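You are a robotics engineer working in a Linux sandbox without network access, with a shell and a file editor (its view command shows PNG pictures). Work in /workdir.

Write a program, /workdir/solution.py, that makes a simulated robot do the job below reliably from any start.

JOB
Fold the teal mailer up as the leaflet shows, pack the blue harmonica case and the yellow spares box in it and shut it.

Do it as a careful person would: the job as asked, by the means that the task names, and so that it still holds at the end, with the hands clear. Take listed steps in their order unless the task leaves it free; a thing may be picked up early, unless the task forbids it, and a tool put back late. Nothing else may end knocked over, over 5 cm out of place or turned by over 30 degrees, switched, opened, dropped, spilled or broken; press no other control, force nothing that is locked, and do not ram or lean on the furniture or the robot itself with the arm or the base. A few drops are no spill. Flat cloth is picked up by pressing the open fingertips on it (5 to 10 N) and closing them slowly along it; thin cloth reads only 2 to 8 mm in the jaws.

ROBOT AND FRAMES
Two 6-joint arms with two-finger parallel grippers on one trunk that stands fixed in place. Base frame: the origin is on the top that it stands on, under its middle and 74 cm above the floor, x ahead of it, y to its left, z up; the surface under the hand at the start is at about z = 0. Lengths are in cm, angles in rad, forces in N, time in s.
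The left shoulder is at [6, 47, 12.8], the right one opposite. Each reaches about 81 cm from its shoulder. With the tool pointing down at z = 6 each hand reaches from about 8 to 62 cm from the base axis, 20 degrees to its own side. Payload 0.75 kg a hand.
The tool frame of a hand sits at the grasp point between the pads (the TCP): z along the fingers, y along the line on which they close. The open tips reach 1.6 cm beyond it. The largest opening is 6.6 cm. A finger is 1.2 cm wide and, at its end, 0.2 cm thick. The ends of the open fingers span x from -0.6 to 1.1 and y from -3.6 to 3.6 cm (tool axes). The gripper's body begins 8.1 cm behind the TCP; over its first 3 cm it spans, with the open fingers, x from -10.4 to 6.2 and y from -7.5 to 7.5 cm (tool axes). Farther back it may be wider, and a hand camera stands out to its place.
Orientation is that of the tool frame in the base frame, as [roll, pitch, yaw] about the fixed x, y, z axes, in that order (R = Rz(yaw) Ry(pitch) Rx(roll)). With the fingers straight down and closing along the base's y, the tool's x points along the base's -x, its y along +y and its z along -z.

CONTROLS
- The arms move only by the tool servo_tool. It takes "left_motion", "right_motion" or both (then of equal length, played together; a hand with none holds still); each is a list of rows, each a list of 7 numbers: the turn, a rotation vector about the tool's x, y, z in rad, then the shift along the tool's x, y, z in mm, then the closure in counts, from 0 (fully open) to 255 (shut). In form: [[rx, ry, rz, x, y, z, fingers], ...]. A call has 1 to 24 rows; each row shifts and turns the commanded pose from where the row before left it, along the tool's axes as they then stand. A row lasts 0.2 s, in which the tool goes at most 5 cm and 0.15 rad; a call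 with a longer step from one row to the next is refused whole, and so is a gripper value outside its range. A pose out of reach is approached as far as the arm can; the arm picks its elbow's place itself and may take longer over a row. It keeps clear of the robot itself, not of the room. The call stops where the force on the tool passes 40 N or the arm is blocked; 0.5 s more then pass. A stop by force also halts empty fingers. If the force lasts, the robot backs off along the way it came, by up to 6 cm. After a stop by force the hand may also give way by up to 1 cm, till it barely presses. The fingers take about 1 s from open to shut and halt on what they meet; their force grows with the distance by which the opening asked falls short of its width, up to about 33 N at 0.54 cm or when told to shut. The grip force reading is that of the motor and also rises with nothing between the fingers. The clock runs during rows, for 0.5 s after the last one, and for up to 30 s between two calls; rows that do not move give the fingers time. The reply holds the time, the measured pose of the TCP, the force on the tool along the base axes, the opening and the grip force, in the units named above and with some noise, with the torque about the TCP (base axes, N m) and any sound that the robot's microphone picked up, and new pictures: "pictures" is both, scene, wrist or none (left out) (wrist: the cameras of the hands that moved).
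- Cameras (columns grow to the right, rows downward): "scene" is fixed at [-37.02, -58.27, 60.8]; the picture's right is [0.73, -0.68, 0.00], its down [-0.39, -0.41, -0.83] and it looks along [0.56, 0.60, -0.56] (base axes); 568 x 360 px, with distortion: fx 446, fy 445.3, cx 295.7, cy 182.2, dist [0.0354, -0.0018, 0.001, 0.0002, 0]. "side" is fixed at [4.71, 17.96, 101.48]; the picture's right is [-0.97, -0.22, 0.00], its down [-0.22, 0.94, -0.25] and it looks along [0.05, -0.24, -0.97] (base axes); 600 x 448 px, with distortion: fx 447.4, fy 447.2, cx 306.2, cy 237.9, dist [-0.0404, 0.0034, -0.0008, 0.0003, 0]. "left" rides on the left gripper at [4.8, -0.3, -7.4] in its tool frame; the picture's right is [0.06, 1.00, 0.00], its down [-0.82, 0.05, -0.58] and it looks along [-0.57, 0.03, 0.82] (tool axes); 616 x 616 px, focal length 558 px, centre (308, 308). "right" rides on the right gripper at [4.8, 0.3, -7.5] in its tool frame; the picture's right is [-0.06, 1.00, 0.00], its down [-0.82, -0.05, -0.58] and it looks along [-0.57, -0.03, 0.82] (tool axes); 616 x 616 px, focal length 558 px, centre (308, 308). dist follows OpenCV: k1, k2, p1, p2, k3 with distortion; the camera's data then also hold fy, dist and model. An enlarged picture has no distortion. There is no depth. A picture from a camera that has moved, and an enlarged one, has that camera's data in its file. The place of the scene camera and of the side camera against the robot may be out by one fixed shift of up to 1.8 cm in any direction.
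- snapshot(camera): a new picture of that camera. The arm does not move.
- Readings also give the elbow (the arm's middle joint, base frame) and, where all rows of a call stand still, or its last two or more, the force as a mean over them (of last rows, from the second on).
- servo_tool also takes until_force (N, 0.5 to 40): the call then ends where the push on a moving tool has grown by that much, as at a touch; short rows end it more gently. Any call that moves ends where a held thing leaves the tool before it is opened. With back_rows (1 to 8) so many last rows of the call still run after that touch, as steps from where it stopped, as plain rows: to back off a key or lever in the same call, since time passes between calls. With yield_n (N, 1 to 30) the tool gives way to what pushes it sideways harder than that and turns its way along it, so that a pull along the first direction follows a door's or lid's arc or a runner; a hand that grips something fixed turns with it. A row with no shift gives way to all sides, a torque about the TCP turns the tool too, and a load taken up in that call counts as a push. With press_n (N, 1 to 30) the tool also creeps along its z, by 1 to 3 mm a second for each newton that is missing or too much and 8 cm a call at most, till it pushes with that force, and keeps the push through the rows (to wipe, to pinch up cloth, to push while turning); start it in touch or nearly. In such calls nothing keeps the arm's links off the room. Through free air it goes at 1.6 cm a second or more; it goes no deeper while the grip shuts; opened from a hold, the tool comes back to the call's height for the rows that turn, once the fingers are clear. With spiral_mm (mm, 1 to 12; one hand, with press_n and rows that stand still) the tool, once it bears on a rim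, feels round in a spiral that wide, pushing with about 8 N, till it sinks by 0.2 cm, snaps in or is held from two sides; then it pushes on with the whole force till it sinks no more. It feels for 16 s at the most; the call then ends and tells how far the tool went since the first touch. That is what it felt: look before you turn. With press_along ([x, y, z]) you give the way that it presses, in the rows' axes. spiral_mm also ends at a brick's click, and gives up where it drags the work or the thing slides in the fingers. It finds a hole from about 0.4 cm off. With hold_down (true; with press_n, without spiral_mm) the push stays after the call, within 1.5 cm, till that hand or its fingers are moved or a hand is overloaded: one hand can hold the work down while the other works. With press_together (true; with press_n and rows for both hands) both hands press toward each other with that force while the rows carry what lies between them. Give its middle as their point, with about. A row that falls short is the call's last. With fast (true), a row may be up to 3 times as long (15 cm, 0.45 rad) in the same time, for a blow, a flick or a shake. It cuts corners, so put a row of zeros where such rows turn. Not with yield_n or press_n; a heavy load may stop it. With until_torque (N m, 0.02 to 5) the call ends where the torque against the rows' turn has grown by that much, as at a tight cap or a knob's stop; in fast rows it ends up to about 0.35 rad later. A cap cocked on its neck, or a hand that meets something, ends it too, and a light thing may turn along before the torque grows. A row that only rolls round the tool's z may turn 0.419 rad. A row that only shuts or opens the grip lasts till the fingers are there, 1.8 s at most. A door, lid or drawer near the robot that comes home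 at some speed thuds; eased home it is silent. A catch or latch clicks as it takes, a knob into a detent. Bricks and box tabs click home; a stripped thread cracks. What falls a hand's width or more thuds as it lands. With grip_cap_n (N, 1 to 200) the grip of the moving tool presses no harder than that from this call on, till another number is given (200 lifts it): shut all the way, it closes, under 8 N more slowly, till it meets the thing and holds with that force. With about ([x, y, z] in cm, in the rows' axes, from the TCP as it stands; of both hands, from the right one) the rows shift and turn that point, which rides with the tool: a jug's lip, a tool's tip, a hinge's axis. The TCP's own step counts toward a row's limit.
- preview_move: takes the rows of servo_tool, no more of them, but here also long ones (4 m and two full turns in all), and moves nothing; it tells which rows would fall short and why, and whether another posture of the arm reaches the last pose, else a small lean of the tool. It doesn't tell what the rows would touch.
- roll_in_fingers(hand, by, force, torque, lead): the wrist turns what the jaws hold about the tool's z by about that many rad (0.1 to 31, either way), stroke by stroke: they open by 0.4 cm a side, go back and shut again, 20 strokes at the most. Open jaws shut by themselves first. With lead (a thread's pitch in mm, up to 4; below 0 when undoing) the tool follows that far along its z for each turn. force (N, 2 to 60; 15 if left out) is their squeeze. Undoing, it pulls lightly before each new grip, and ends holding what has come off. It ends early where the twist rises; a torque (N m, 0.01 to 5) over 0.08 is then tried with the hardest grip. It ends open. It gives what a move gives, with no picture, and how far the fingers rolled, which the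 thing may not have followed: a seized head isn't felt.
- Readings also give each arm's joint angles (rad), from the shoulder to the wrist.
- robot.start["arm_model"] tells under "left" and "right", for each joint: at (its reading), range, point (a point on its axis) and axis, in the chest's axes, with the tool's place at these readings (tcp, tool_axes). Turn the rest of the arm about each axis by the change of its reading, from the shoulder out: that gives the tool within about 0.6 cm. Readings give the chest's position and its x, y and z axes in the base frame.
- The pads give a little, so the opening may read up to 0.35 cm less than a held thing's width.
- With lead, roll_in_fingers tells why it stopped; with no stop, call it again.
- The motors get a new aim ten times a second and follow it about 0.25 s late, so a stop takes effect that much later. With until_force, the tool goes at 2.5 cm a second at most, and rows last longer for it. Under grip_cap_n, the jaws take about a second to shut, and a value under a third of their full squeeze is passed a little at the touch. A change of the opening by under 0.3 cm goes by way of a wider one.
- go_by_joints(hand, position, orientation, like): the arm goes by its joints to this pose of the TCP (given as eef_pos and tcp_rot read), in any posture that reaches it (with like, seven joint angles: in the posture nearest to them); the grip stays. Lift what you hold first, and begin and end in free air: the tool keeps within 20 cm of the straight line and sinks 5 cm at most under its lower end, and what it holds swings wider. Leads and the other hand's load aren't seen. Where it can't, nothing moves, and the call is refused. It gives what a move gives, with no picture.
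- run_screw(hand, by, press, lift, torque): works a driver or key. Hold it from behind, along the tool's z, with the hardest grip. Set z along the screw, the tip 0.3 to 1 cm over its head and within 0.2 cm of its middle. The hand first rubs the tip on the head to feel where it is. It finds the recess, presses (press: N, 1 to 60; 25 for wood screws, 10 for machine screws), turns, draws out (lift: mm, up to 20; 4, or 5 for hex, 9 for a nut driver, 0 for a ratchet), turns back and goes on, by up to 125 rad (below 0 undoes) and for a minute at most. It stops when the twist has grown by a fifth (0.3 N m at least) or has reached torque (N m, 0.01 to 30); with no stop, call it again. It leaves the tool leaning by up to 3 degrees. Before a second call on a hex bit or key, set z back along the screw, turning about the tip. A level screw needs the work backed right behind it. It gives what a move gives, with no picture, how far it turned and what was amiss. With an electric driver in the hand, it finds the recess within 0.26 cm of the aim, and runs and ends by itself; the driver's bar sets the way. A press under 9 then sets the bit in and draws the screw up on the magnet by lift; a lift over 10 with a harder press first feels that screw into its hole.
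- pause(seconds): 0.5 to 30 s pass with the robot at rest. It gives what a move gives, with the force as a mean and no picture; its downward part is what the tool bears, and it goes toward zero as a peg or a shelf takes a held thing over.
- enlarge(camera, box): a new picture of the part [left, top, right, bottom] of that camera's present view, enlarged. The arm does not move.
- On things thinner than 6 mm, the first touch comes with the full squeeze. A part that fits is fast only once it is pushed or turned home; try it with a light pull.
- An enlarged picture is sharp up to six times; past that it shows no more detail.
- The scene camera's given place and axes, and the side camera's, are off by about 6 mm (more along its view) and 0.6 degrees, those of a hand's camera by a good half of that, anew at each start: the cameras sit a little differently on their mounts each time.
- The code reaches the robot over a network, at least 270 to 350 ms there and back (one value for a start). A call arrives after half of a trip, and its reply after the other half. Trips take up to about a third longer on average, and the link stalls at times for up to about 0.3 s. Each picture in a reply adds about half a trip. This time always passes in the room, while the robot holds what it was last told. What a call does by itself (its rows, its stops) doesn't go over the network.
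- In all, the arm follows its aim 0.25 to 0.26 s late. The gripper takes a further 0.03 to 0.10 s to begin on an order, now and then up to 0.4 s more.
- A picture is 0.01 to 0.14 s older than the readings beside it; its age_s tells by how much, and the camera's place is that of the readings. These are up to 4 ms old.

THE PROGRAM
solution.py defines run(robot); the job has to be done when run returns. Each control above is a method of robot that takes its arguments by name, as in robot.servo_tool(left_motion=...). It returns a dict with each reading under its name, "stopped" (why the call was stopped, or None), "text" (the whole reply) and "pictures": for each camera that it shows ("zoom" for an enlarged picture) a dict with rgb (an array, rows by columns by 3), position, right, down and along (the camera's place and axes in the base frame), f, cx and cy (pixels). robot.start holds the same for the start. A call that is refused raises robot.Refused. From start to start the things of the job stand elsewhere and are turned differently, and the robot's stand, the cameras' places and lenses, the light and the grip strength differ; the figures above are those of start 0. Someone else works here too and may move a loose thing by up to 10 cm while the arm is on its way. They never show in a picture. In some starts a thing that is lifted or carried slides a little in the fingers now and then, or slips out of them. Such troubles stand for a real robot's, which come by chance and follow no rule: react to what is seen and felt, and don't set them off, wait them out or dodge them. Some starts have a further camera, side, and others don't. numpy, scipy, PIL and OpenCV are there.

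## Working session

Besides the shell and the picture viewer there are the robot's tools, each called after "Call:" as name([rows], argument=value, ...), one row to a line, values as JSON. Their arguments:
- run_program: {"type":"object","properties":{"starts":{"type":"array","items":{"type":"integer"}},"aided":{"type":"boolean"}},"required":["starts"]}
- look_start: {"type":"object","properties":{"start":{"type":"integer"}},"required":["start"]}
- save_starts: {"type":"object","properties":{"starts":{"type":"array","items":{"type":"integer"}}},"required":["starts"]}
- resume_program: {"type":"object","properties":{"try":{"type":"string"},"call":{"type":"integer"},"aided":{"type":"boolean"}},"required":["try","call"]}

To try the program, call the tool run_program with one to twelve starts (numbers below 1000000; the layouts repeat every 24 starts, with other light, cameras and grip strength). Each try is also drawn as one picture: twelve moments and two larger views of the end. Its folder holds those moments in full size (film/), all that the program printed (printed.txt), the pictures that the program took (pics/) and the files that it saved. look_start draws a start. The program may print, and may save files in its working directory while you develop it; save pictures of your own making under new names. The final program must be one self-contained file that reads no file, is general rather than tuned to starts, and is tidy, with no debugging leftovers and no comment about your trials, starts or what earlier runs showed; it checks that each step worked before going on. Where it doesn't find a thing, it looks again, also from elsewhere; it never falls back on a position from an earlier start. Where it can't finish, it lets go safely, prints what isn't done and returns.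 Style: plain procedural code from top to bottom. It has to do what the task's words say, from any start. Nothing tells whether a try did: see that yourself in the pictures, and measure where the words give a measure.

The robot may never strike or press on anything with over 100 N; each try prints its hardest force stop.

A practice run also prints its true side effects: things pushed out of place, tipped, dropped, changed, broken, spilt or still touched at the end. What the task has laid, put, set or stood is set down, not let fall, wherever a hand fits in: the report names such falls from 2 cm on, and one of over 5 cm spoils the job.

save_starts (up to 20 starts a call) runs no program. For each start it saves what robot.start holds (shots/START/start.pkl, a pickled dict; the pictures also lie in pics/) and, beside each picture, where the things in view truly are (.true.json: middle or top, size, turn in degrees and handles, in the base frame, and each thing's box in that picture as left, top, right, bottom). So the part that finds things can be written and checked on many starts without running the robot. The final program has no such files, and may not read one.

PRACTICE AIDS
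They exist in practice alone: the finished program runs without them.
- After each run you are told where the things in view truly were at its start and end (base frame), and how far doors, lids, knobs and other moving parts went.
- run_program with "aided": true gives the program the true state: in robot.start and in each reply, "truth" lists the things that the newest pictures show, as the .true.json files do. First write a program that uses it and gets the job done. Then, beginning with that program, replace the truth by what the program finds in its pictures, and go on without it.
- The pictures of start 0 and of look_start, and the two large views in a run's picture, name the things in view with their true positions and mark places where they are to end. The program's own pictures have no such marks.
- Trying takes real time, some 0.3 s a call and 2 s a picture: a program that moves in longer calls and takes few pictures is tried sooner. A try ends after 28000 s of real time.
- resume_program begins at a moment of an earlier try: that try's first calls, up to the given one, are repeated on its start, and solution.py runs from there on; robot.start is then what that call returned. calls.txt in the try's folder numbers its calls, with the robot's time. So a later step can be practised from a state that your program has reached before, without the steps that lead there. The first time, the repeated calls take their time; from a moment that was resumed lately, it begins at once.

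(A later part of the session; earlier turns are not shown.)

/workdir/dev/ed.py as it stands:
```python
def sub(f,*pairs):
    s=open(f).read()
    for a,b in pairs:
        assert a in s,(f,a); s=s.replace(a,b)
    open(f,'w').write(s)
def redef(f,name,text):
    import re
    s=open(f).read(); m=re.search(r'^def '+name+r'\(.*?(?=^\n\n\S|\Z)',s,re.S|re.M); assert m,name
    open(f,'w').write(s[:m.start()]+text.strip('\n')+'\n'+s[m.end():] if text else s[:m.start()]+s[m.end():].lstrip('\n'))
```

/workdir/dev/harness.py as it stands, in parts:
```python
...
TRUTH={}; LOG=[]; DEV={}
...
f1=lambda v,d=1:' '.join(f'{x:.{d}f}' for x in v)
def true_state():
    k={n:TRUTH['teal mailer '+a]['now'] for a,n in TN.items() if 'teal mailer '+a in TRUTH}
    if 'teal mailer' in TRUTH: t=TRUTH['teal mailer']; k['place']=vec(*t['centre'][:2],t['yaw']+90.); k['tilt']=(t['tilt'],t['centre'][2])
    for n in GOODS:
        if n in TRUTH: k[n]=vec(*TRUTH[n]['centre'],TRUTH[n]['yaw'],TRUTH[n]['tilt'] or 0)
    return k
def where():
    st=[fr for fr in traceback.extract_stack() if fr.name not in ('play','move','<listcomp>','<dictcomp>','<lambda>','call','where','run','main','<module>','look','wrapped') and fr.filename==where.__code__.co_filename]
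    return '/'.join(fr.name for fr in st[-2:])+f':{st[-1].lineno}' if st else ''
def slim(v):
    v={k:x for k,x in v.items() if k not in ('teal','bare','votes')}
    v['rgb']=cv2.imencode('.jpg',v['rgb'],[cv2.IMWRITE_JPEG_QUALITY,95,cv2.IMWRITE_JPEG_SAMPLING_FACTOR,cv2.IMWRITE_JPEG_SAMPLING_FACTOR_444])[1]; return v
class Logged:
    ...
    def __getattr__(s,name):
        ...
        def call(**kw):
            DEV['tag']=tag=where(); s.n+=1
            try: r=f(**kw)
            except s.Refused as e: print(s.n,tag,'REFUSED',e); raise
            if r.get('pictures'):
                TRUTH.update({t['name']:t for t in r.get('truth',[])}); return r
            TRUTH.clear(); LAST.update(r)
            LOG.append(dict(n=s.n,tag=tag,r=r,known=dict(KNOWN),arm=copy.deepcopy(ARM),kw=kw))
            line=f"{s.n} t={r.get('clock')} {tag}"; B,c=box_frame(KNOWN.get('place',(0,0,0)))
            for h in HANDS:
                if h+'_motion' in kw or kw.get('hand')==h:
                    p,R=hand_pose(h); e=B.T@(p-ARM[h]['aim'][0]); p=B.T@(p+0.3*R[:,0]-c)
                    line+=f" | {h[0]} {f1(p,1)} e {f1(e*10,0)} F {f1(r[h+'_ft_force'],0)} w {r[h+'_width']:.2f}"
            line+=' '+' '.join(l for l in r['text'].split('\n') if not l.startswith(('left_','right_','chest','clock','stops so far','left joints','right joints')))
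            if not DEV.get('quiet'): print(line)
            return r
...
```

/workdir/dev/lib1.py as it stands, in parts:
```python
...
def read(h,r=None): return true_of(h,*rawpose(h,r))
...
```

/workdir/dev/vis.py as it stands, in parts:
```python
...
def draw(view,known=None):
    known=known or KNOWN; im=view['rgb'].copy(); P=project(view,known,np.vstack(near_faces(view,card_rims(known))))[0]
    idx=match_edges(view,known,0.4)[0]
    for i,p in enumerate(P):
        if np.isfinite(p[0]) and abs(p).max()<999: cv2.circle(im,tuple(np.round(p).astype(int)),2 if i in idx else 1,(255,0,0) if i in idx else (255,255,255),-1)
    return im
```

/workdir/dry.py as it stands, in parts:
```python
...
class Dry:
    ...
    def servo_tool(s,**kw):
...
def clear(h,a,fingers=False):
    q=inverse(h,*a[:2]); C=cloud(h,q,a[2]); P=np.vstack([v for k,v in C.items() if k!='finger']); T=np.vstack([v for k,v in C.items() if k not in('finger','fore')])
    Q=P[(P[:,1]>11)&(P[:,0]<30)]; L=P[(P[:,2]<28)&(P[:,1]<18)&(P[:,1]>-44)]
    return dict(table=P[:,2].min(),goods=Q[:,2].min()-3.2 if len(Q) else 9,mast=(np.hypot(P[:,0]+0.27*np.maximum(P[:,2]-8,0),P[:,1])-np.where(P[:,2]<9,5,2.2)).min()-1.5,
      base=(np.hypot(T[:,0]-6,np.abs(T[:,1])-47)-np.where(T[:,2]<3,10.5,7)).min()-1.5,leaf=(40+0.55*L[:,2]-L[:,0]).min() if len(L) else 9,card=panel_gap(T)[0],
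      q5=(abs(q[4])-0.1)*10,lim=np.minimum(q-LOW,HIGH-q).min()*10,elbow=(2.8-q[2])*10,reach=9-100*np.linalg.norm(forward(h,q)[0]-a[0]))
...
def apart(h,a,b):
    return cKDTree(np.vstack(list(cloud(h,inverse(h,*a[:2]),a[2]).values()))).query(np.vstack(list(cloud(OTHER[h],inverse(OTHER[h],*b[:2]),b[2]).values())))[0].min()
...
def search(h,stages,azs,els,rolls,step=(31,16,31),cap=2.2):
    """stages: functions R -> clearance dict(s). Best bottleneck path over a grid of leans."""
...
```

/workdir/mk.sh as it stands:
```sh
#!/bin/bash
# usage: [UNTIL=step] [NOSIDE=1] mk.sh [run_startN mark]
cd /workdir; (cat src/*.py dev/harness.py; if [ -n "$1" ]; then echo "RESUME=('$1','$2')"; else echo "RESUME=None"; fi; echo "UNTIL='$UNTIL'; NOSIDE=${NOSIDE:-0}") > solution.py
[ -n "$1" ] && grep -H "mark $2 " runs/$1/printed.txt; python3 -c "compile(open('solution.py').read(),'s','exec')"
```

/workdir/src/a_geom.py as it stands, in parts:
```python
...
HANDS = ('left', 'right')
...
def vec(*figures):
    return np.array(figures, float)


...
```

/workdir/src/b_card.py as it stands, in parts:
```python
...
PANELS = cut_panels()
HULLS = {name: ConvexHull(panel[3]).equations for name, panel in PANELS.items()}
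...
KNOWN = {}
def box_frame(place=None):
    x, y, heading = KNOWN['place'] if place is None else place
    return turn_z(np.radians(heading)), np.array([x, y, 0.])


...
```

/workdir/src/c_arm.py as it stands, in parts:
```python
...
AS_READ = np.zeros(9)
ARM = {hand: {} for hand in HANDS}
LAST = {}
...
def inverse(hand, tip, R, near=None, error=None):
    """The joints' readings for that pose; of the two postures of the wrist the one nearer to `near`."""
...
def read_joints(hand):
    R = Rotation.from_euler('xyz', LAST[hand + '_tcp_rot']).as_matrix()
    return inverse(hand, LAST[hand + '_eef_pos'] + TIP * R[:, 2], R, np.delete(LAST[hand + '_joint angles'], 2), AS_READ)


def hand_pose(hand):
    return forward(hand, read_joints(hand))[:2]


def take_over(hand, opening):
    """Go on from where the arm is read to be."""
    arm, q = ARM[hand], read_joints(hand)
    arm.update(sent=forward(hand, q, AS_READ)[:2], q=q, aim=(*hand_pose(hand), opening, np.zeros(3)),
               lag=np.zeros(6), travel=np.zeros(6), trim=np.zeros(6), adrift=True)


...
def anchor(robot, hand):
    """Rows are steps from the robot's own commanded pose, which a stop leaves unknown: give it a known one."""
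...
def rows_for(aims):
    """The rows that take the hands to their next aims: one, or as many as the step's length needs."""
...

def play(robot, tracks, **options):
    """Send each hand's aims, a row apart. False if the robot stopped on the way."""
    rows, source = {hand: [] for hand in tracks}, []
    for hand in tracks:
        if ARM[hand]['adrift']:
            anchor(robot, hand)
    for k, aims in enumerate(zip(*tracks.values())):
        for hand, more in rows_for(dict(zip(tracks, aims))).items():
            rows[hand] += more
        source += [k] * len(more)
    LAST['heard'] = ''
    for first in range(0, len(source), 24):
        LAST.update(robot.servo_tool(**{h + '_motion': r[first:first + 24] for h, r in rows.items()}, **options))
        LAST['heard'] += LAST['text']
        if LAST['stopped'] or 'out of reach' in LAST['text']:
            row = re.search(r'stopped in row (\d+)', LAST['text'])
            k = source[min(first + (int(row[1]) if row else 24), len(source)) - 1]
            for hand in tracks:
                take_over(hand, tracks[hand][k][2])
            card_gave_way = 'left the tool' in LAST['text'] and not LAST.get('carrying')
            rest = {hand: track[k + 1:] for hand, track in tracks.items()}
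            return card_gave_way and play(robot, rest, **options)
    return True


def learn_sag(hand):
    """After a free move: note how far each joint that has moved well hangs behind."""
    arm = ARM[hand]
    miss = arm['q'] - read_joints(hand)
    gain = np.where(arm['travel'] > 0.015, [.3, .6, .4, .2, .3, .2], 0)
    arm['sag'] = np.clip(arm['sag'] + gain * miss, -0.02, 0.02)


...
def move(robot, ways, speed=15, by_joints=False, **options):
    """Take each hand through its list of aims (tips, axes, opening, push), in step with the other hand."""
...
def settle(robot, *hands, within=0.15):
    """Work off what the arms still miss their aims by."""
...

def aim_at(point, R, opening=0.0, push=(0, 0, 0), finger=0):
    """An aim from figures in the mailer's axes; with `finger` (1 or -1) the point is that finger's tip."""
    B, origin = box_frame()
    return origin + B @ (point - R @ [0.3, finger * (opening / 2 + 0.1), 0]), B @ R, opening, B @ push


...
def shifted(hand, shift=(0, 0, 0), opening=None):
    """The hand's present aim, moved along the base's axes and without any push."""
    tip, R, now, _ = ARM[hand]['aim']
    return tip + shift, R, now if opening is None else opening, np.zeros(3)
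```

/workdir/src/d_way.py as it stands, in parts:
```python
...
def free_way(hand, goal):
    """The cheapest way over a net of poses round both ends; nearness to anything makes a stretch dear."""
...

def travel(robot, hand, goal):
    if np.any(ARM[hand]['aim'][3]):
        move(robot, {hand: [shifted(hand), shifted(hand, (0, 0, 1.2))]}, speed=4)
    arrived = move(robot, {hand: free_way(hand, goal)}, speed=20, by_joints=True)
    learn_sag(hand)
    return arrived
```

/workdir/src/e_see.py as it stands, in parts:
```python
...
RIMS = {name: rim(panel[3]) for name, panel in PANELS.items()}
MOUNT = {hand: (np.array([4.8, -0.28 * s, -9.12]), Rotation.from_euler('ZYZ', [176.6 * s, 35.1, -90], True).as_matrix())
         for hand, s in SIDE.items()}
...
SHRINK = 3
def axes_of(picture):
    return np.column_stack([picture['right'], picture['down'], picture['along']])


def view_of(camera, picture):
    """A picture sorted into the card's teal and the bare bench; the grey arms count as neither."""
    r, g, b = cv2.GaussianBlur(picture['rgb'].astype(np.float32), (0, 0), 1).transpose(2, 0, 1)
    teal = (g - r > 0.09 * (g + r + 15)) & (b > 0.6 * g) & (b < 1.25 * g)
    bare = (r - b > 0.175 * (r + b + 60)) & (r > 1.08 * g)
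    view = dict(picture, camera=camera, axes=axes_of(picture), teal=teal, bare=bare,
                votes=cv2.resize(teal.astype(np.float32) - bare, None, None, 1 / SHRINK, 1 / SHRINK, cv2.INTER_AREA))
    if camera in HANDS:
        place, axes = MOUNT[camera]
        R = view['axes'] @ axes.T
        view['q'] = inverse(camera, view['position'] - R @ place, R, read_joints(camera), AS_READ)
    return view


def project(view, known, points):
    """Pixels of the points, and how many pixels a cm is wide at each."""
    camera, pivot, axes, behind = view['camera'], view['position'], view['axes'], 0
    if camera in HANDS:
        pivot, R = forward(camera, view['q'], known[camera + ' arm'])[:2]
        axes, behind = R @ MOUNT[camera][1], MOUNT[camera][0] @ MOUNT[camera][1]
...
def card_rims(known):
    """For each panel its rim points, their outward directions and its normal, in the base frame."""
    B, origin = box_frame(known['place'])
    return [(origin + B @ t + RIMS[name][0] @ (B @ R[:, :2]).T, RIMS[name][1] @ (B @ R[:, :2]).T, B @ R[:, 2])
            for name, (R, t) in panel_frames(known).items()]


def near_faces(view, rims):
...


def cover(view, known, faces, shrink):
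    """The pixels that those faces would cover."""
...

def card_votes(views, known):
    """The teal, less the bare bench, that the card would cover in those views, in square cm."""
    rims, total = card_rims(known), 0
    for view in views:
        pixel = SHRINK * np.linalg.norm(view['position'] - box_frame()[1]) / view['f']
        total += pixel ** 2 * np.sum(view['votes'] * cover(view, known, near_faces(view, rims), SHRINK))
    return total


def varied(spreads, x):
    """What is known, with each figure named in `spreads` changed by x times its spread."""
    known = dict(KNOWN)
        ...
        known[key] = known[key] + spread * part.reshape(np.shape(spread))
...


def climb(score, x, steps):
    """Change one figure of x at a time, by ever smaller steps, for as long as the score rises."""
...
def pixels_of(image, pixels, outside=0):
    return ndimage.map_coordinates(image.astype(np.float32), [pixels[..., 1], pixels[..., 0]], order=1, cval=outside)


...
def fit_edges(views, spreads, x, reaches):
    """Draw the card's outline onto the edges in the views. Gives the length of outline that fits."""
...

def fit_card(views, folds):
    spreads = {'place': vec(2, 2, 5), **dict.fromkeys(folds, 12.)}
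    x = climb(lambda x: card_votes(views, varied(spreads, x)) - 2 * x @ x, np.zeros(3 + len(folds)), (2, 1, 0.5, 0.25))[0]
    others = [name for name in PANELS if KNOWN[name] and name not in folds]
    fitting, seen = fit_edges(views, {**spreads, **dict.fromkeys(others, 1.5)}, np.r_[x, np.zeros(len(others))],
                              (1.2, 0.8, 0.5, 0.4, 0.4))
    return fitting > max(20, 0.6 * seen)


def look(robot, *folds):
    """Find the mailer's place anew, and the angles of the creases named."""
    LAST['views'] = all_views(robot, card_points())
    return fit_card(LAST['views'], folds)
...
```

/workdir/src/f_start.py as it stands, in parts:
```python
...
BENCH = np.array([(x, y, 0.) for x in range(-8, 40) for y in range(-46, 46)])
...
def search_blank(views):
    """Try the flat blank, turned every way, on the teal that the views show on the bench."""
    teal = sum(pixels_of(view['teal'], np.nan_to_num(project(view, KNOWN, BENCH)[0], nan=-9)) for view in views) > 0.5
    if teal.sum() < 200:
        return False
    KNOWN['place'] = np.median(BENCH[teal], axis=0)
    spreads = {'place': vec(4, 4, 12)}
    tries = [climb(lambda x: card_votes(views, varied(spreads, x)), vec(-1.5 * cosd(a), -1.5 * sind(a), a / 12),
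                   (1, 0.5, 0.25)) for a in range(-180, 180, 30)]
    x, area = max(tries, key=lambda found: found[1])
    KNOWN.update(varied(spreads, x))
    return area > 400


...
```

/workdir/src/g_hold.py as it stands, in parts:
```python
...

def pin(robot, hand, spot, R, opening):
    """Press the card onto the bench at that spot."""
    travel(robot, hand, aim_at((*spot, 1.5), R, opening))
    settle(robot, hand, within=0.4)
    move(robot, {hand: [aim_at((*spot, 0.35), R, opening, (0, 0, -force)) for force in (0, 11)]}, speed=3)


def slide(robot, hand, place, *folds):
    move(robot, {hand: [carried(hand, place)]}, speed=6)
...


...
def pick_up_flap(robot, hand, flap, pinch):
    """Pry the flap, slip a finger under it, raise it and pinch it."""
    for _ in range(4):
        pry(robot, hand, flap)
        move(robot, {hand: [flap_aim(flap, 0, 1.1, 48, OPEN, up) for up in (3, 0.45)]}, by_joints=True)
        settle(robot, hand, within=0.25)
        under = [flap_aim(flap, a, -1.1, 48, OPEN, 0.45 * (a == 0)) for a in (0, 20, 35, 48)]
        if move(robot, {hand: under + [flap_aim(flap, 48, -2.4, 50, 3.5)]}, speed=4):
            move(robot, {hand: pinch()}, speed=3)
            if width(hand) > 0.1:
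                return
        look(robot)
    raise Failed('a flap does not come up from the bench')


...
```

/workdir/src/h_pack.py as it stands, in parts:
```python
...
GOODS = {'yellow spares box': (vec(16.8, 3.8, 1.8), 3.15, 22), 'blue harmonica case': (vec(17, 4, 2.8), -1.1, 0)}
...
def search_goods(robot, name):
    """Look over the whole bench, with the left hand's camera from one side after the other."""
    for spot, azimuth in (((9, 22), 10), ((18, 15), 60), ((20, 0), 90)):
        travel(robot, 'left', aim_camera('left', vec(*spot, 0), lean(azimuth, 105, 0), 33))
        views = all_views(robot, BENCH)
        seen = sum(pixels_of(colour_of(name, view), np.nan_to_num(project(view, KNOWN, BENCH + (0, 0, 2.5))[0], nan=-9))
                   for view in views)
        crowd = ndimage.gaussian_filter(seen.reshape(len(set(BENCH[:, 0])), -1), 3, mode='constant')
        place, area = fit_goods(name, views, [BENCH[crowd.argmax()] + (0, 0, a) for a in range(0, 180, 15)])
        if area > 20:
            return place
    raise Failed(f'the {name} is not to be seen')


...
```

View /workdir/v/a.png

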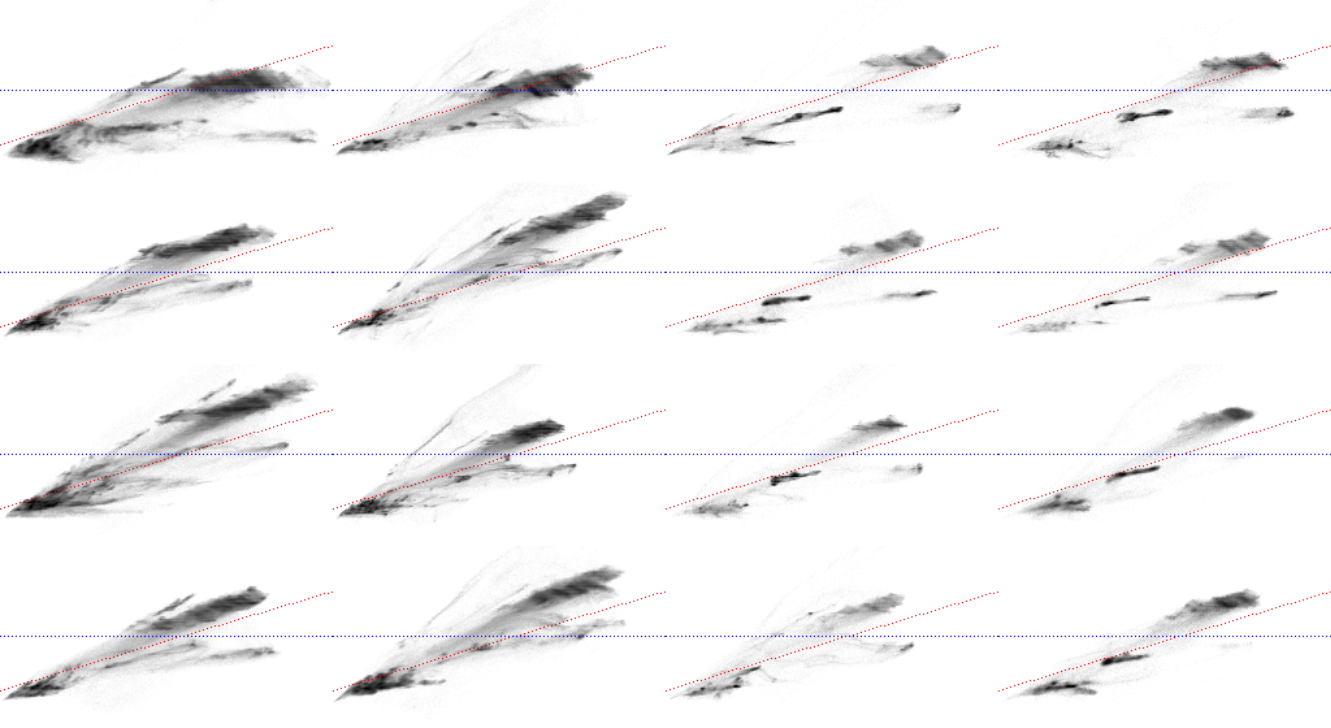

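```bash
cd /workdir && cat > /tmp/s.py <<'E'
exec(open('dev/ed.py').read())
sub('src/e_see.py',("""    bare = (r - b > 0.175 * (r + b + 60)) & (r > 1.08 * g)
""","""    warmth = (r - b) / (r + b + 60)
    wood = warmth[(r > 1.08 * g) & (r < 1.4 * g) & (r > b + 45) & (r < 2.8 * b)]
    bare = (warmth > 0.75 * (np.median(wood) if wood.size > 0.02 * r.size else 0.24)) & (r > 1.06 * g)
"""))
redef('src/c_arm.py','play','''
def play(robot, tracks, **options):
    """Send each hand's aims, a row apart. False if a hand was stopped on the way."""
    rows, source = {hand: [] for hand in tracks}, []
    for hand in tracks:
        if ARM[hand]['adrift']:
            anchor(robot, hand)
    for k, aims in enumerate(zip(*tracks.values())):
        for hand, more in rows_for(dict(zip(tracks, aims))).items():
            rows[hand] += more
        source += [k] * len(more)
    for first in range(0, len(source), 24):
        LAST.update(robot.servo_tool(**{h + '_motion': r[first:first + 24] for h, r in rows.items()}, **options))
        text, stopped = LAST['text'], LAST['stopped']
        if stopped or 'out of reach' in text:
            row = re.search(r'stopped in row (\\d+)', text)
            k = source[min(first + (int(row[1]) if row else 24), len(source)) - 1]
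            resting = {hand: ARM[hand]['aim'] for hand in HANDS if stopped and hand not in tracks}
            for hand, aim in {**resting, **{hand: track[k] for hand, track in tracks.items()}}.items():
                take_over(hand, aim[2])
            for hand, aim in resting.items():
                if np.any(aim[3]):
                    play(robot, {hand: [(*aim[:3], 0.7 * aim[3])] * 2})
            harmless = not stopped or any(f'({hand} hand)' in text for hand in resting) \\
                or 'left the tool' in text and not LAST.get('carrying')
            return harmless and play(robot, {hand: track[k + 1:] for hand, track in tracks.items()}, **options)
    return True
''')
sub('src/c_arm.py',("""def aim_at(""",'''def bear_down(robot, hand, reading=24):
    """Press on the bench till the force reads that much; the joints' friction takes a third of it."""
    for _ in range(5):
        tip, R, opening, push = ARM[hand]['aim']
        missing = reading - LAST[hand + '_ft_force'][2]
        if abs(missing) < 3:
            return
        play(robot, {hand: [(tip, R, opening, push - (0, 0, min(missing, 12)))] * 2})


def aim_at('''))
redef('src/d_way.py','travel','''
def travel(robot, hand, goal):
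    if np.any(ARM[hand]['aim'][3]):
        move(robot, {hand: [shifted(hand), shifted(hand, (0, 0, 1.5))]}, speed=4)
    for _ in range(2):
        if move(robot, {hand: free_way(hand, goal)}, speed=20, by_joints=True):
            if np.linalg.norm(hand_pose(hand)[0] - goal[0]) < 1.3:
                return learn_sag(hand)
            take_over(hand, goal[2])
''')
redef('src/g_hold.py','pin','''
def pin(robot, hand, spot, R, opening):
    """Press the card onto the bench at that spot."""
    travel(robot, hand, aim_at((*spot, 1.5), R, opening))
    settle(robot, hand, within=0.4)
    move(robot, {hand: [aim_at((*spot, 0.5), R, opening, (0, 0, -force)) for force in (0, 7)]}, speed=3)
    bear_down(robot, hand)
''')
sub('src/g_hold.py',("""    for _ in range(4):
        slide(robot, 'right', place)
""","""    for _ in range(4):
        slide(robot, 'right', place)
"""))
sub('dev/harness.py',("""            try: r=f(**kw)
""","""            peek=PEEK and name=='servo_tool' and 'find_mailer' not in tag and 'park' not in tag and 'settle' not in tag and 'bear' not in tag and not DEV.get('dry')
            try: r=f(**kw,**({'pictures':'scene'} if peek else {}))
"""),("""            if r.get('pictures'):
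                TRUTH.update({t['name']:t for t in r.get('truth',[])}); return r
            TRUTH.clear(); LAST.update(r)
""","""            if r.get('pictures') and not peek:
                TRUTH.update({t['name']:t for t in r.get('truth',[])}); return r
            TRUTH.clear(); news=''
            if peek:
                TRUTH.update({t['name']:t for t in r.pop('truth',[])}); r['pictures']={}; old=DEV.setdefault('true',{})
                for k,v in true_state().items():
                    lim={'place':(.3,.3,1.5),'tilt':(1.5,.25)}.get(k,(.3,.3,.3,4,4) if k in GOODS else 3.5)
                    if k in old and np.any(np.abs(np.subtract(v,old[k]))>lim): news+=f" {SHORT(k) if k in PANELS else k[:5]}:{f1(np.atleast_1d(v),0 if k in PANELS else 1)}"; old[k]=v
                    old.setdefault(k,v)
            LAST.update(r)
"""),("""            line+=' '+' '.join(l for""","""            line+=(' >>'+news if news else '')+' '+' '.join(l for"""),
("k['tilt']=(t['tilt'],t['centre'][2])","k['tilt']=(t['tilt'] or 0,t['centre'][2])"),
("            if not DEV.get('quiet'): print(line)","            if not DEV.get('quiet'): print(line.replace(' (the readings are from after the stop); the commanded pose is now the measured one','').replace('the force on the tool passed its limit at','force'))"))
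sub('mk.sh',("NOSIDE=${NOSIDE:-0}","NOSIDE=${NOSIDE:-0}; PEEK=${PEEK:-1}"))
E
python3 - < /tmp/s.py; cat > dev/refit.py <<'E'
"""replays logged fit_card calls with the present vision code"""
exec(open('/workdir/dev/vis.py').read())
SHORT=lambda n:''.join(w[0] for w in n.split()).upper()
def fat(v):
    w=view_of('scene',dict(v,rgb=cv2.imdecode(v['rgb'],1))); w['camera']=v['camera']; return w
def entries(run,kind='fit_card'):
    return [(i,e) for i,e in enumerate(pickle.load(open(f'/workdir/runs/{run}/log.pkl','rb'))) if e.get('fit')==kind]
def refit(e,skip=(),folds=None):
    KNOWN.update(e['before']); views=[fat(v) for v in e['args'][0] if v['camera'] not in skip]; T=e['truth']; t0=time.time()
    for h in HANDS: ARM[h].update(aim=e['aims'][h],q=inverse(h,*e['aims'][h][:2]))
    folds=e['args'][1] if folds is None else folds
    ok=fit_card(views,folds)
    s=('' if ok else 'BAD ')+f"{time.time()-t0:.1f}s err {KNOWN['place']-T['place']}"
    for n in PANELS:
        if n in folds or n in T and abs(T[n]-KNOWN[n])>8 and not n.endswith(('top','inner')): s+=f" {SHORT(n)}={KNOWN[n]:.0f}/{T.get(n,np.nan):.0f}"
    return s,views
E
cat > /tmp/s.py <<'E'
exec(open('dev/refit.py').read())
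for run,k,f in (('045_start9',87,'front'),('045_start2',108,'front'),('045_start2',93,'front'),('045_start2',124,'left back ear'),('045_start2',129,'left front ear'),('045_start2',68,'back'),('045_start2',60,'right back ear')):
    e=dict(entries(run))[k]; s,views=refit(e); print(run,k,s,e['truth'].get(f))
    for vs in (views,[v for v in views if v['camera']!='side']):
        sc=np.array([card_votes(vs,dict(KNOWN,**{f:a})) for a in range(-30,170,15)]); print('  ',(sc-sc.max()).round().astype(int))
print(np.arange(-30,170,15))
E
python3 - < /tmp/s.py
```

```text
045_start9 87 0.3s err [-0.44  0.02 -0.01] F=86/9 LBE=-18/-10 8.8
   [ -23  -17   -5    0  -39  -86 -127 -162 -189 -198 -200 -198 -195 -203]
   [ -21  -17   -6    0  -23  -56  -89 -121 -148 -158 -160 -158 -155 -163]
045_start2 108 0.2s err [-0.09 -0.17  0.04] F=78/142 B=90/80 L=0/18 LBE=-12/27 LFE=0/-12 RBE=0/-22 RFE=0/-12 142.5
   [-308 -318 -300 -263 -208 -152  -91  -24  -22  -23  -14    0  -30  -49]
   [-186 -187 -172 -148 -116  -89  -61  -25  -22  -23  -13    0  -30  -50]
045_start2 93 0.2s err [-0.1  -0.11  0.08] F=14/13 B=89/77 L=0/17 LBE=-12/4 13.4
   [ -57  -43  -21    0  -42 -102 -161 -187 -216 -239 -242 -241 -236 -237]
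   [ -55  -40  -18    0  -28  -67 -112 -132 -160 -183 -186 -185 -180 -181]
045_start2 124 0.2s err [ 0.02 -0.18 -0.59] B=90/80 LBE=81/82 RBE=0/-22 81.9
   [-33 -39 -39 -12  -3  -1   0   0   0  -1  -1  -1  -1  -2]
   [-30 -33 -32  -8  -1   0   0   0   0   0  -1  -1  -1  -1]
045_start2 129 0.2s err [-0.04 -0.19 -0.44] F=91/88 B=90/80 LFE=82/91 RBE=0/-22 91.4
   [-4 -1  0  0  0  0  0  0  0  0  0  0  0  0]
   [-3 -1  0  0  0  0  0  0  0  0  0  0  0  0]
045_start2 68 0.1s err [-0.04 -0.11  0.24] B=92/67 LBE=-13/28 LW=0/18 RBE=0/-23 67.1
   [-303 -234 -151  -99  -69  -48  -39  -93    0 -307 -480 -525 -557 -640]
   [-254 -198 -130  -84  -50  -21    0  -20  -53 -196 -348 -391 -396 -405]
045_start2 60 0.2s err [-0.04 -0.14 -0.05] B=89/90 LBE=-12/-12 RBE=0/-23 -22.7
   [  0  -5 -15 -17 -17 -16 -17 -18 -19 -19 -19 -17 -15 -14]
   [  0  -4 -11 -13 -13 -12 -13 -13 -14 -14 -13 -12 -10  -9]
[-30 -15   0  15  30  45  60  75  90 105 120 135 150 165]
```

```bash
cd /workdir && cat > /tmp/s.py <<'E'
exec(open('dev/refit.py').read())
rows=[]
for run,k in (('045_start2',118),('045_start2',129)):
    e=dict(entries(run))[k]; s,views=refit(e)
    rows.append(np.hstack([cv2.resize(v['rgb'],(int(400*v['rgb'].shape[1]/v['rgb'].shape[0]),400)) for v in views])); print([(v['camera'],v['rgb'].shape,round(v['f'])) for v in views])
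w=min(r.shape[1] for r in rows)
cv2.imwrite('v/a.png',np.vstack([r[:,:w] for r in rows])[...,::-1])
E
python3 - < /tmp/s.py
```

```text
[('scene', (357, 568, 3), 866), ('right', (616, 616, 3), 558), ('left', (616, 616, 3), 558), ('side', (447, 600, 3), 978)]
[('scene', (357, 568, 3), 870), ('right', (616, 616, 3), 558), ('left', (616, 616, 3), 558), ('side', (447, 600, 3), 983)]
```

View /workdir/v/a.png

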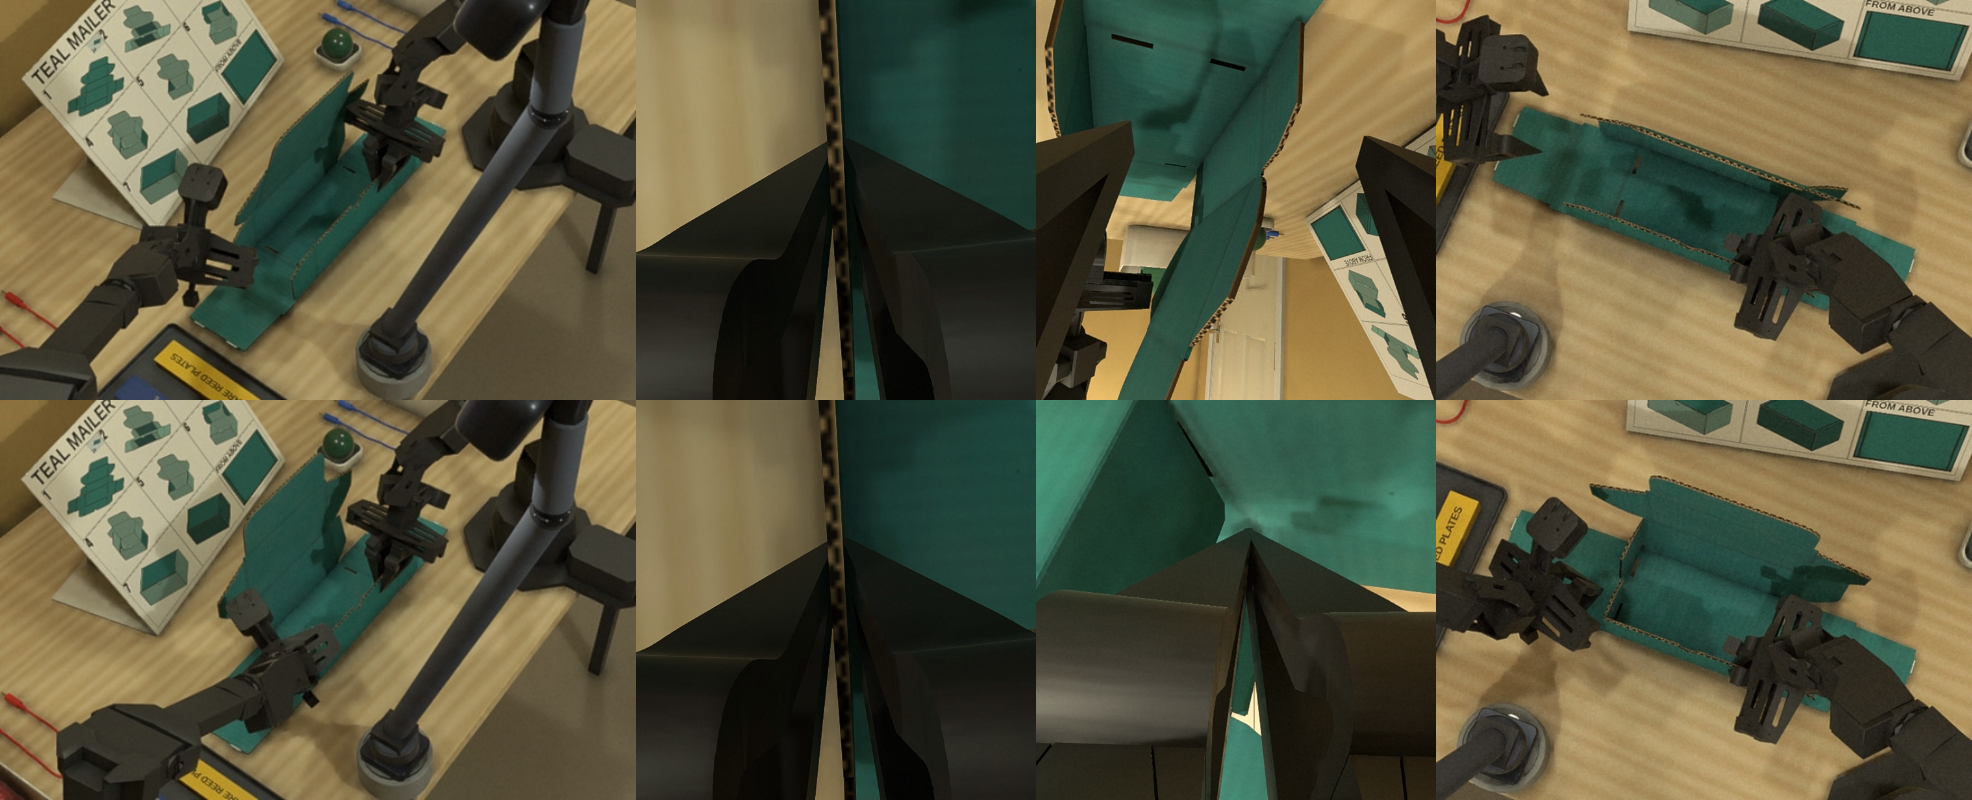

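```bash
cd /workdir && cat > /tmp/s.py <<'E'
exec(open('dev/ed.py').read())
redef('src/e_see.py','view_of','''
def view_of(camera, picture):
    """A picture sorted into the card's teal, its thin brown cut edges and the bare bench; the grey arms count as none."""
    r, g, b = cv2.GaussianBlur(picture['rgb'].astype(np.float32), (0, 0), 1).transpose(2, 0, 1)
    green, warmth = (g - r) / (g + r + 15), (r - b) / (r + b + 60)
    teal = (green > 0.09) & (b > 0.6 * g) & (b < 1.25 * g)
    wood = warmth[(r > 1.08 * g) & (r < 1.4 * g) & (r > b + 45) & (r < 2.8 * b)]
    bare = (warmth > 0.75 * (np.median(wood) if wood.size > 0.02 * r.size else 0.24)) & (r > 1.06 * g)
    broad = 25 if camera in HANDS else 9
    filled = cv2.morphologyEx(green, cv2.MORPH_CLOSE, np.ones((broad, broad)))
    cuts = cv2.GaussianBlur(((filled > 0.15) & (green < 0.5 * filled)).astype(np.float32), (0, 0), broad / 2.5)
    view = dict(picture, camera=camera, axes=axes_of(picture), teal=teal, bare=bare, cuts=np.minimum(3 * cuts, 1),
                votes=cv2.resize(teal.astype(np.float32) - bare, None, None, 1 / SHRINK, 1 / SHRINK, cv2.INTER_AREA))
    if camera in HANDS and 'q' not in view:
        place, axes = MOUNT[camera]
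        R = view['axes'] @ axes.T
        view['q'] = inverse(camera, view['position'] - R @ place, R, read_joints(camera), AS_READ)
    return view
''')
redef('src/e_see.py','card_votes','''
def card_votes(views, known):
    """The teal, less the bare bench, that the card would cover in those views, in square cm, and the cut edges it meets."""
    rims, total = card_rims(known), 0
    cut = np.vstack([points for points, _, _ in rims])[IS_CUT]
    for view in views:
        pixel = SHRINK * np.linalg.norm(view['position'] - box_frame()[1]) / view['f']
        total += pixel ** 2 * np.sum(view['votes'] * cover(view, known, near_faces(view, rims), SHRINK))
        total += np.sum(pixels_of(view['cuts'], project(view, known, cut)[0]))
    return total
''')
sub('src/e_see.py',("MOUNT = {","""IS_CUT = np.concatenate([np.min([np.max((points + 0.15 * outward) @ edges[:, :2].T + edges[:, 2], axis=1)
                                 for edges in HULLS.values()], axis=0) > 0.01 for points, outward in RIMS.values()])
MOUNT = {"""),
("""    return ndimage.map_coordinates(image.astype(np.float32), [pixels[..., 1], pixels[..., 0]], order=1, cval=outside)""",
"""    x, y = np.moveaxis(np.nan_to_num(pixels, nan=-9), -1, 0)
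    return ndimage.map_coordinates(np.asarray(image, np.float32), [y, x], order=1, cval=outside)"""))
sub('src/f_start.py',("np.nan_to_num(project(view, KNOWN, BENCH)[0], nan=-9)","project(view, KNOWN, BENCH)[0]"))
sub('src/h_pack.py',("""np.nan_to_num(project(view, KNOWN, BENCH + (0, 0, 2.5))[0], nan=-9))
                   for""","project(view, KNOWN, BENCH + (0, 0, 2.5))[0]) for"))
redef('src/e_see.py','fit_card','''
def fit_card(views, folds):
    spreads = {'place': vec(2, 2, 5), **dict.fromkeys(folds, 12.)}
    score = lambda x: card_votes(views, varied(spreads, x)) - np.minimum(2 * x * x, 10).sum()
    x = climb(score, np.zeros(3 + len(folds)), (2, 1, 0.5))[0]
    for name, figure in zip(folds, np.eye(len(x), dtype=bool)[3:]):
        x = max([x] + [np.where(figure, (a - KNOWN[name]) / 12, x) for a in range(-40, 170, 8)], key=score)
    KNOWN.update(varied(spreads, climb(score, x, (1, 0.5, 0.25, 0.12))[0]))
    spreads.update({name: 5. if name in folds else 1.5 for name in PANELS if KNOWN[name] or name in folds})
    fitting, seen = fit_edges(views, spreads, np.zeros(2 + len(spreads)), (1.2, 0.8, 0.5, 0.4, 0.4))
    return fitting > max(20, 0.6 * seen)
''')
sub('dev/refit.py',("w=view_of('scene',dict(v,rgb=cv2.imdecode(v['rgb'],1))); w['camera']=v['camera']; return w","return view_of(v['camera'],dict(v,rgb=cv2.imdecode(v['rgb'],1)))"))
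sub('dev/harness.py',("('teal','bare','votes')","('teal','bare','votes','cuts')"))
exec(open('dev/refit.py').read())
for run in ('045_start9','045_start2'):
    for k,e in entries(run)[3:]:
        f=tuple(e['args'][1]); f+=tuple(n for n in ('back','lid','left back ear','right back ear') if n not in f)
        print(run[3:],k,refit(e,folds=f)[0]); print('      no side',refit(e,('side',),f)[0])
E
python3 - < /tmp/s.py
```

```text
_start9 51 0.7s err [-0.38  0.03 -0.3 ] B=148/143 L=-2/nan LBE=-43/-42 RBE=-12/-14
      no side 0.7s err [-0.41 -0.04 -0.65] B=136/143 L=14/nan LBE=133/-42 RBE=-2/-14
_start9 61 0.7s err [-0.51  0.06 -0.21] B=87/88 L=2/nan LBE=-17/-17 RBE=-17/-16
      no side 0.5s err [-0.5   0.02 -0.22] B=87/88 L=2/nan LBE=-16/-17 RBE=-16/-16
_start9 65 0.6s err [-0.39  0.06 -0.22] B=87/88 L=2/nan LBE=-11/-11 RBE=-17/-16
      no side 0.6s err [-0.38  0.01 -0.22] B=87/88 L=2/nan LBE=-9/-11 RBE=-4/-16
_start9 74 0.7s err [-0.49  0.1  -0.08] F=21/21 B=87/88 L=1/1 LBE=-9/-10 RBE=-17/-16
      no side 0.6s err [-0.49  0.13 -0.06] F=22/21 B=88/88 L=1/1 LBE=-10/-10 RBE=-4/-16
_start9 87 1.5s err [-0.44  0.07  0.  ] F=8/9 B=87/86 L=-1/0 LBE=-11/-10 RBE=-17/nan
      no side 0.7s err [1.23 0.13 4.16] F=1/9 B=87/86 L=4/0 LBE=0/-10 RBE=38/nan
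_start2 50 0.7s err [-0.04 -0.26  0.35] B=146/147 L=1/-0 LBE=-41/-44 RBE=-21/-24
      no side 0.7s err [ 0.75 -0.36  2.83] B=136/147 L=15/-0 LBE=128/-44 RBE=4/-24
_start2 60 0.9s err [-0.05 -0.15 -0.05] B=87/90 L=4/nan LBE=-7/-12 RBE=99/-23
      no side 0.8s err [-0.   -0.15  0.03] B=90/90 L=-0/nan LBE=-12/-12 RBE=14/-23
_start2 68 0.8s err [-0.02 -0.1   0.31] B=90/67 L=3/nan LBE=-17/28 LW=0/18 RBE=-24/-23
      no side 0.6s err [ 0.01 -0.12  0.31] B=72/67 L=-20/nan LBE=43/28 LW=0/18 RBE=-14/-23
_start2 80 0.8s err [ 0.09 -0.02  0.27] F=27/26 B=92/66 L=0/35 LBE=-19/29 LW=0/18 RBE=-4/-23
      no side 0.6s err [ 0.13 -0.01  0.38] F=27/26 B=74/66 L=-24/35 LBE=44/29 LW=0/18 RBE=-3/-23
_start2 93 1.0s err [-0.08 -0.11  0.11] F=13/13 B=81/77 L=11/17 LBE=-1/4 RBE=4/nan
      no side 0.8s err [-0.05 -0.13  0.2 ] F=13/13 B=88/77 L=-39/17 LBE=-2/4 RBE=-9/nan
_start2 102 1.1s err [-0.04 -0.21 -0.2 ] F=52/51 B=89/77 L=2/20 LBE=-10/14 RBE=-16/nan
      no side BAD 0.7s err [ -4.39  -2.41 -17.41] F=131/51 B=44/77 L=-3/20 LBE=-6/14 RBE=6/nan
_start2 108 0.9s err [-0.09 -0.17  0.05] F=137/142 B=92/80 L=-0/18 LBE=3/27 LFE=0/-12 RBE=111/-22 RFE=0/-12
      no side 0.8s err [-0.08 -0.14  0.05] F=138/142 B=93/80 L=-2/18 LBE=120/27 LFE=0/-12 RBE=-2/-22 RFE=0/-12
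_start2 118 0.8s err [-0.01 -0.18  0.15] B=108/93 L=-6/17 LBE=-9/4 RBE=-5/nan
      no side 0.6s err [ 0.05 -0.18  0.12] B=111/93 L=-15/17 LBE=-17/4 RBE=-3/nan
_start2 124 0.7s err [ 0.01 -0.13 -0.54] B=82/80 L=10/nan LBE=82/82 RBE=-22/-22
      no side 0.6s err [ 0.07 -0.2  -0.67] B=82/80 L=-22/nan LBE=85/82 RBE=-13/-22
_start2 129 1.0s err [-0.03 -0.16 -0.48] F=91/88 B=89/80 L=2/nan LBE=87/82 LFE=88/91 RBE=-15/-22
      no side 0.7s err [-0.02 -0.2  -0.1 ] F=88/88 B=70/80 L=-15/nan LBE=79/82 LFE=83/91 RBE=-15/-22
_start2 144 0.9s err [ 0.12 -0.06 -0.1 ] B=87/82 L=5/nan LBE=82/nan LFE=82/91 LO=39/35 LT=19/12 RBE=-20/-22
      no side 0.8s err [ 0.18  0.08 -0.01] B=74/82 L=-19/nan LBE=87/nan LFE=82/91 LO=40/35 LT=18/12 RBE=-17/-22
_start2 149 0.8s err [ 0.1  -0.24 -0.11] B=69/86 L=35/16 LBE=85/82 RBE=-6/nan
      no side BAD 0.7s err [ 0.15 -0.31  0.16] B=86/86 L=12/16 LBE=81/82 RBE=-21/nan
```

```bash
cd /workdir && cat > /tmp/s.py <<'E'
exec(open('dev/refit.py').read())
rows=[]
for run,k,skip in (('045_start2',80,()),('045_start2',93,('side',)),('045_start2',102,('side',)),('045_start2',118,()),('045_start2',129,('side',)),('045_start2',50,('side',)),('045_start2',60,())):
    e=dict(entries(run))[k]; f=tuple(e['args'][1]); f+=tuple(n for n in ('back','lid','left back ear','right back ear') if n not in f)
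    s,views=refit(e,skip,f); T=dict(KNOWN,lid=17*(k>60),**{'right back ear':-22}); T.update({n:v for n,v in e['truth'].items() if n in PANELS}); T['place']=e['truth']['place']+(-.03,-.15,0)
    print(k,s,'\n   ',[(v['camera'],round(card_votes([v],T)-card_votes([v],KNOWN))) for v in views])
    if k in (93,118): rows.append(np.hstack([cv2.resize(draw(v,T),(int(380*v['rgb'].shape[1]/v['rgb'].shape[0]),380)) for v in views[:3]]))
cv2.imwrite('v/a.png',np.vstack(rows)[...,::-1])
E
python3 - < /tmp/s.py
```

```text
80 0.7s err [ 0.09 -0.02  0.27] F=27/26 B=92/66 L=0/35 LBE=-19/29 LW=0/18 RBE=-4/-23 
    [('scene', 10), ('right', 2), ('left', 19), ('side', 24)]
93 0.8s err [-0.05 -0.13  0.2 ] F=13/13 B=88/77 L=-39/17 LBE=-2/4 RBE=-9/nan 
    [('scene', 9), ('right', -2), ('left', 10)]
102 BAD 0.7s err [ -4.39  -2.41 -17.41] F=131/51 B=44/77 L=-3/20 LBE=-6/14 RBE=6/nan 
    [('scene', 147), ('right', 3), ('left', 1)]
118 0.7s err [-0.01 -0.18  0.15] B=108/93 L=-6/17 LBE=-9/4 RBE=-5/nan 
    [('scene', 9), ('right', -3), ('left', 27), ('side', 1)]
129 0.7s err [-0.02 -0.2  -0.1 ] F=88/88 B=70/80 L=-15/nan LBE=79/82 LFE=83/91 RBE=-15/-22 
    [('scene', -14), ('right', -1), ('left', -1)]
50 0.7s err [ 0.75 -0.36  2.83] B=136/147 L=15/-0 LBE=128/-44 RBE=4/-24 
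    [('scene', -75), ('right', 24), ('left', 10)]
60 0.9s err [-0.05 -0.15 -0.05] B=87/90 L=4/nan LBE=-7/-12 RBE=99/-23 
    [('scene', 1), ('right', 1), ('left', 9), ('side', 2)]
```

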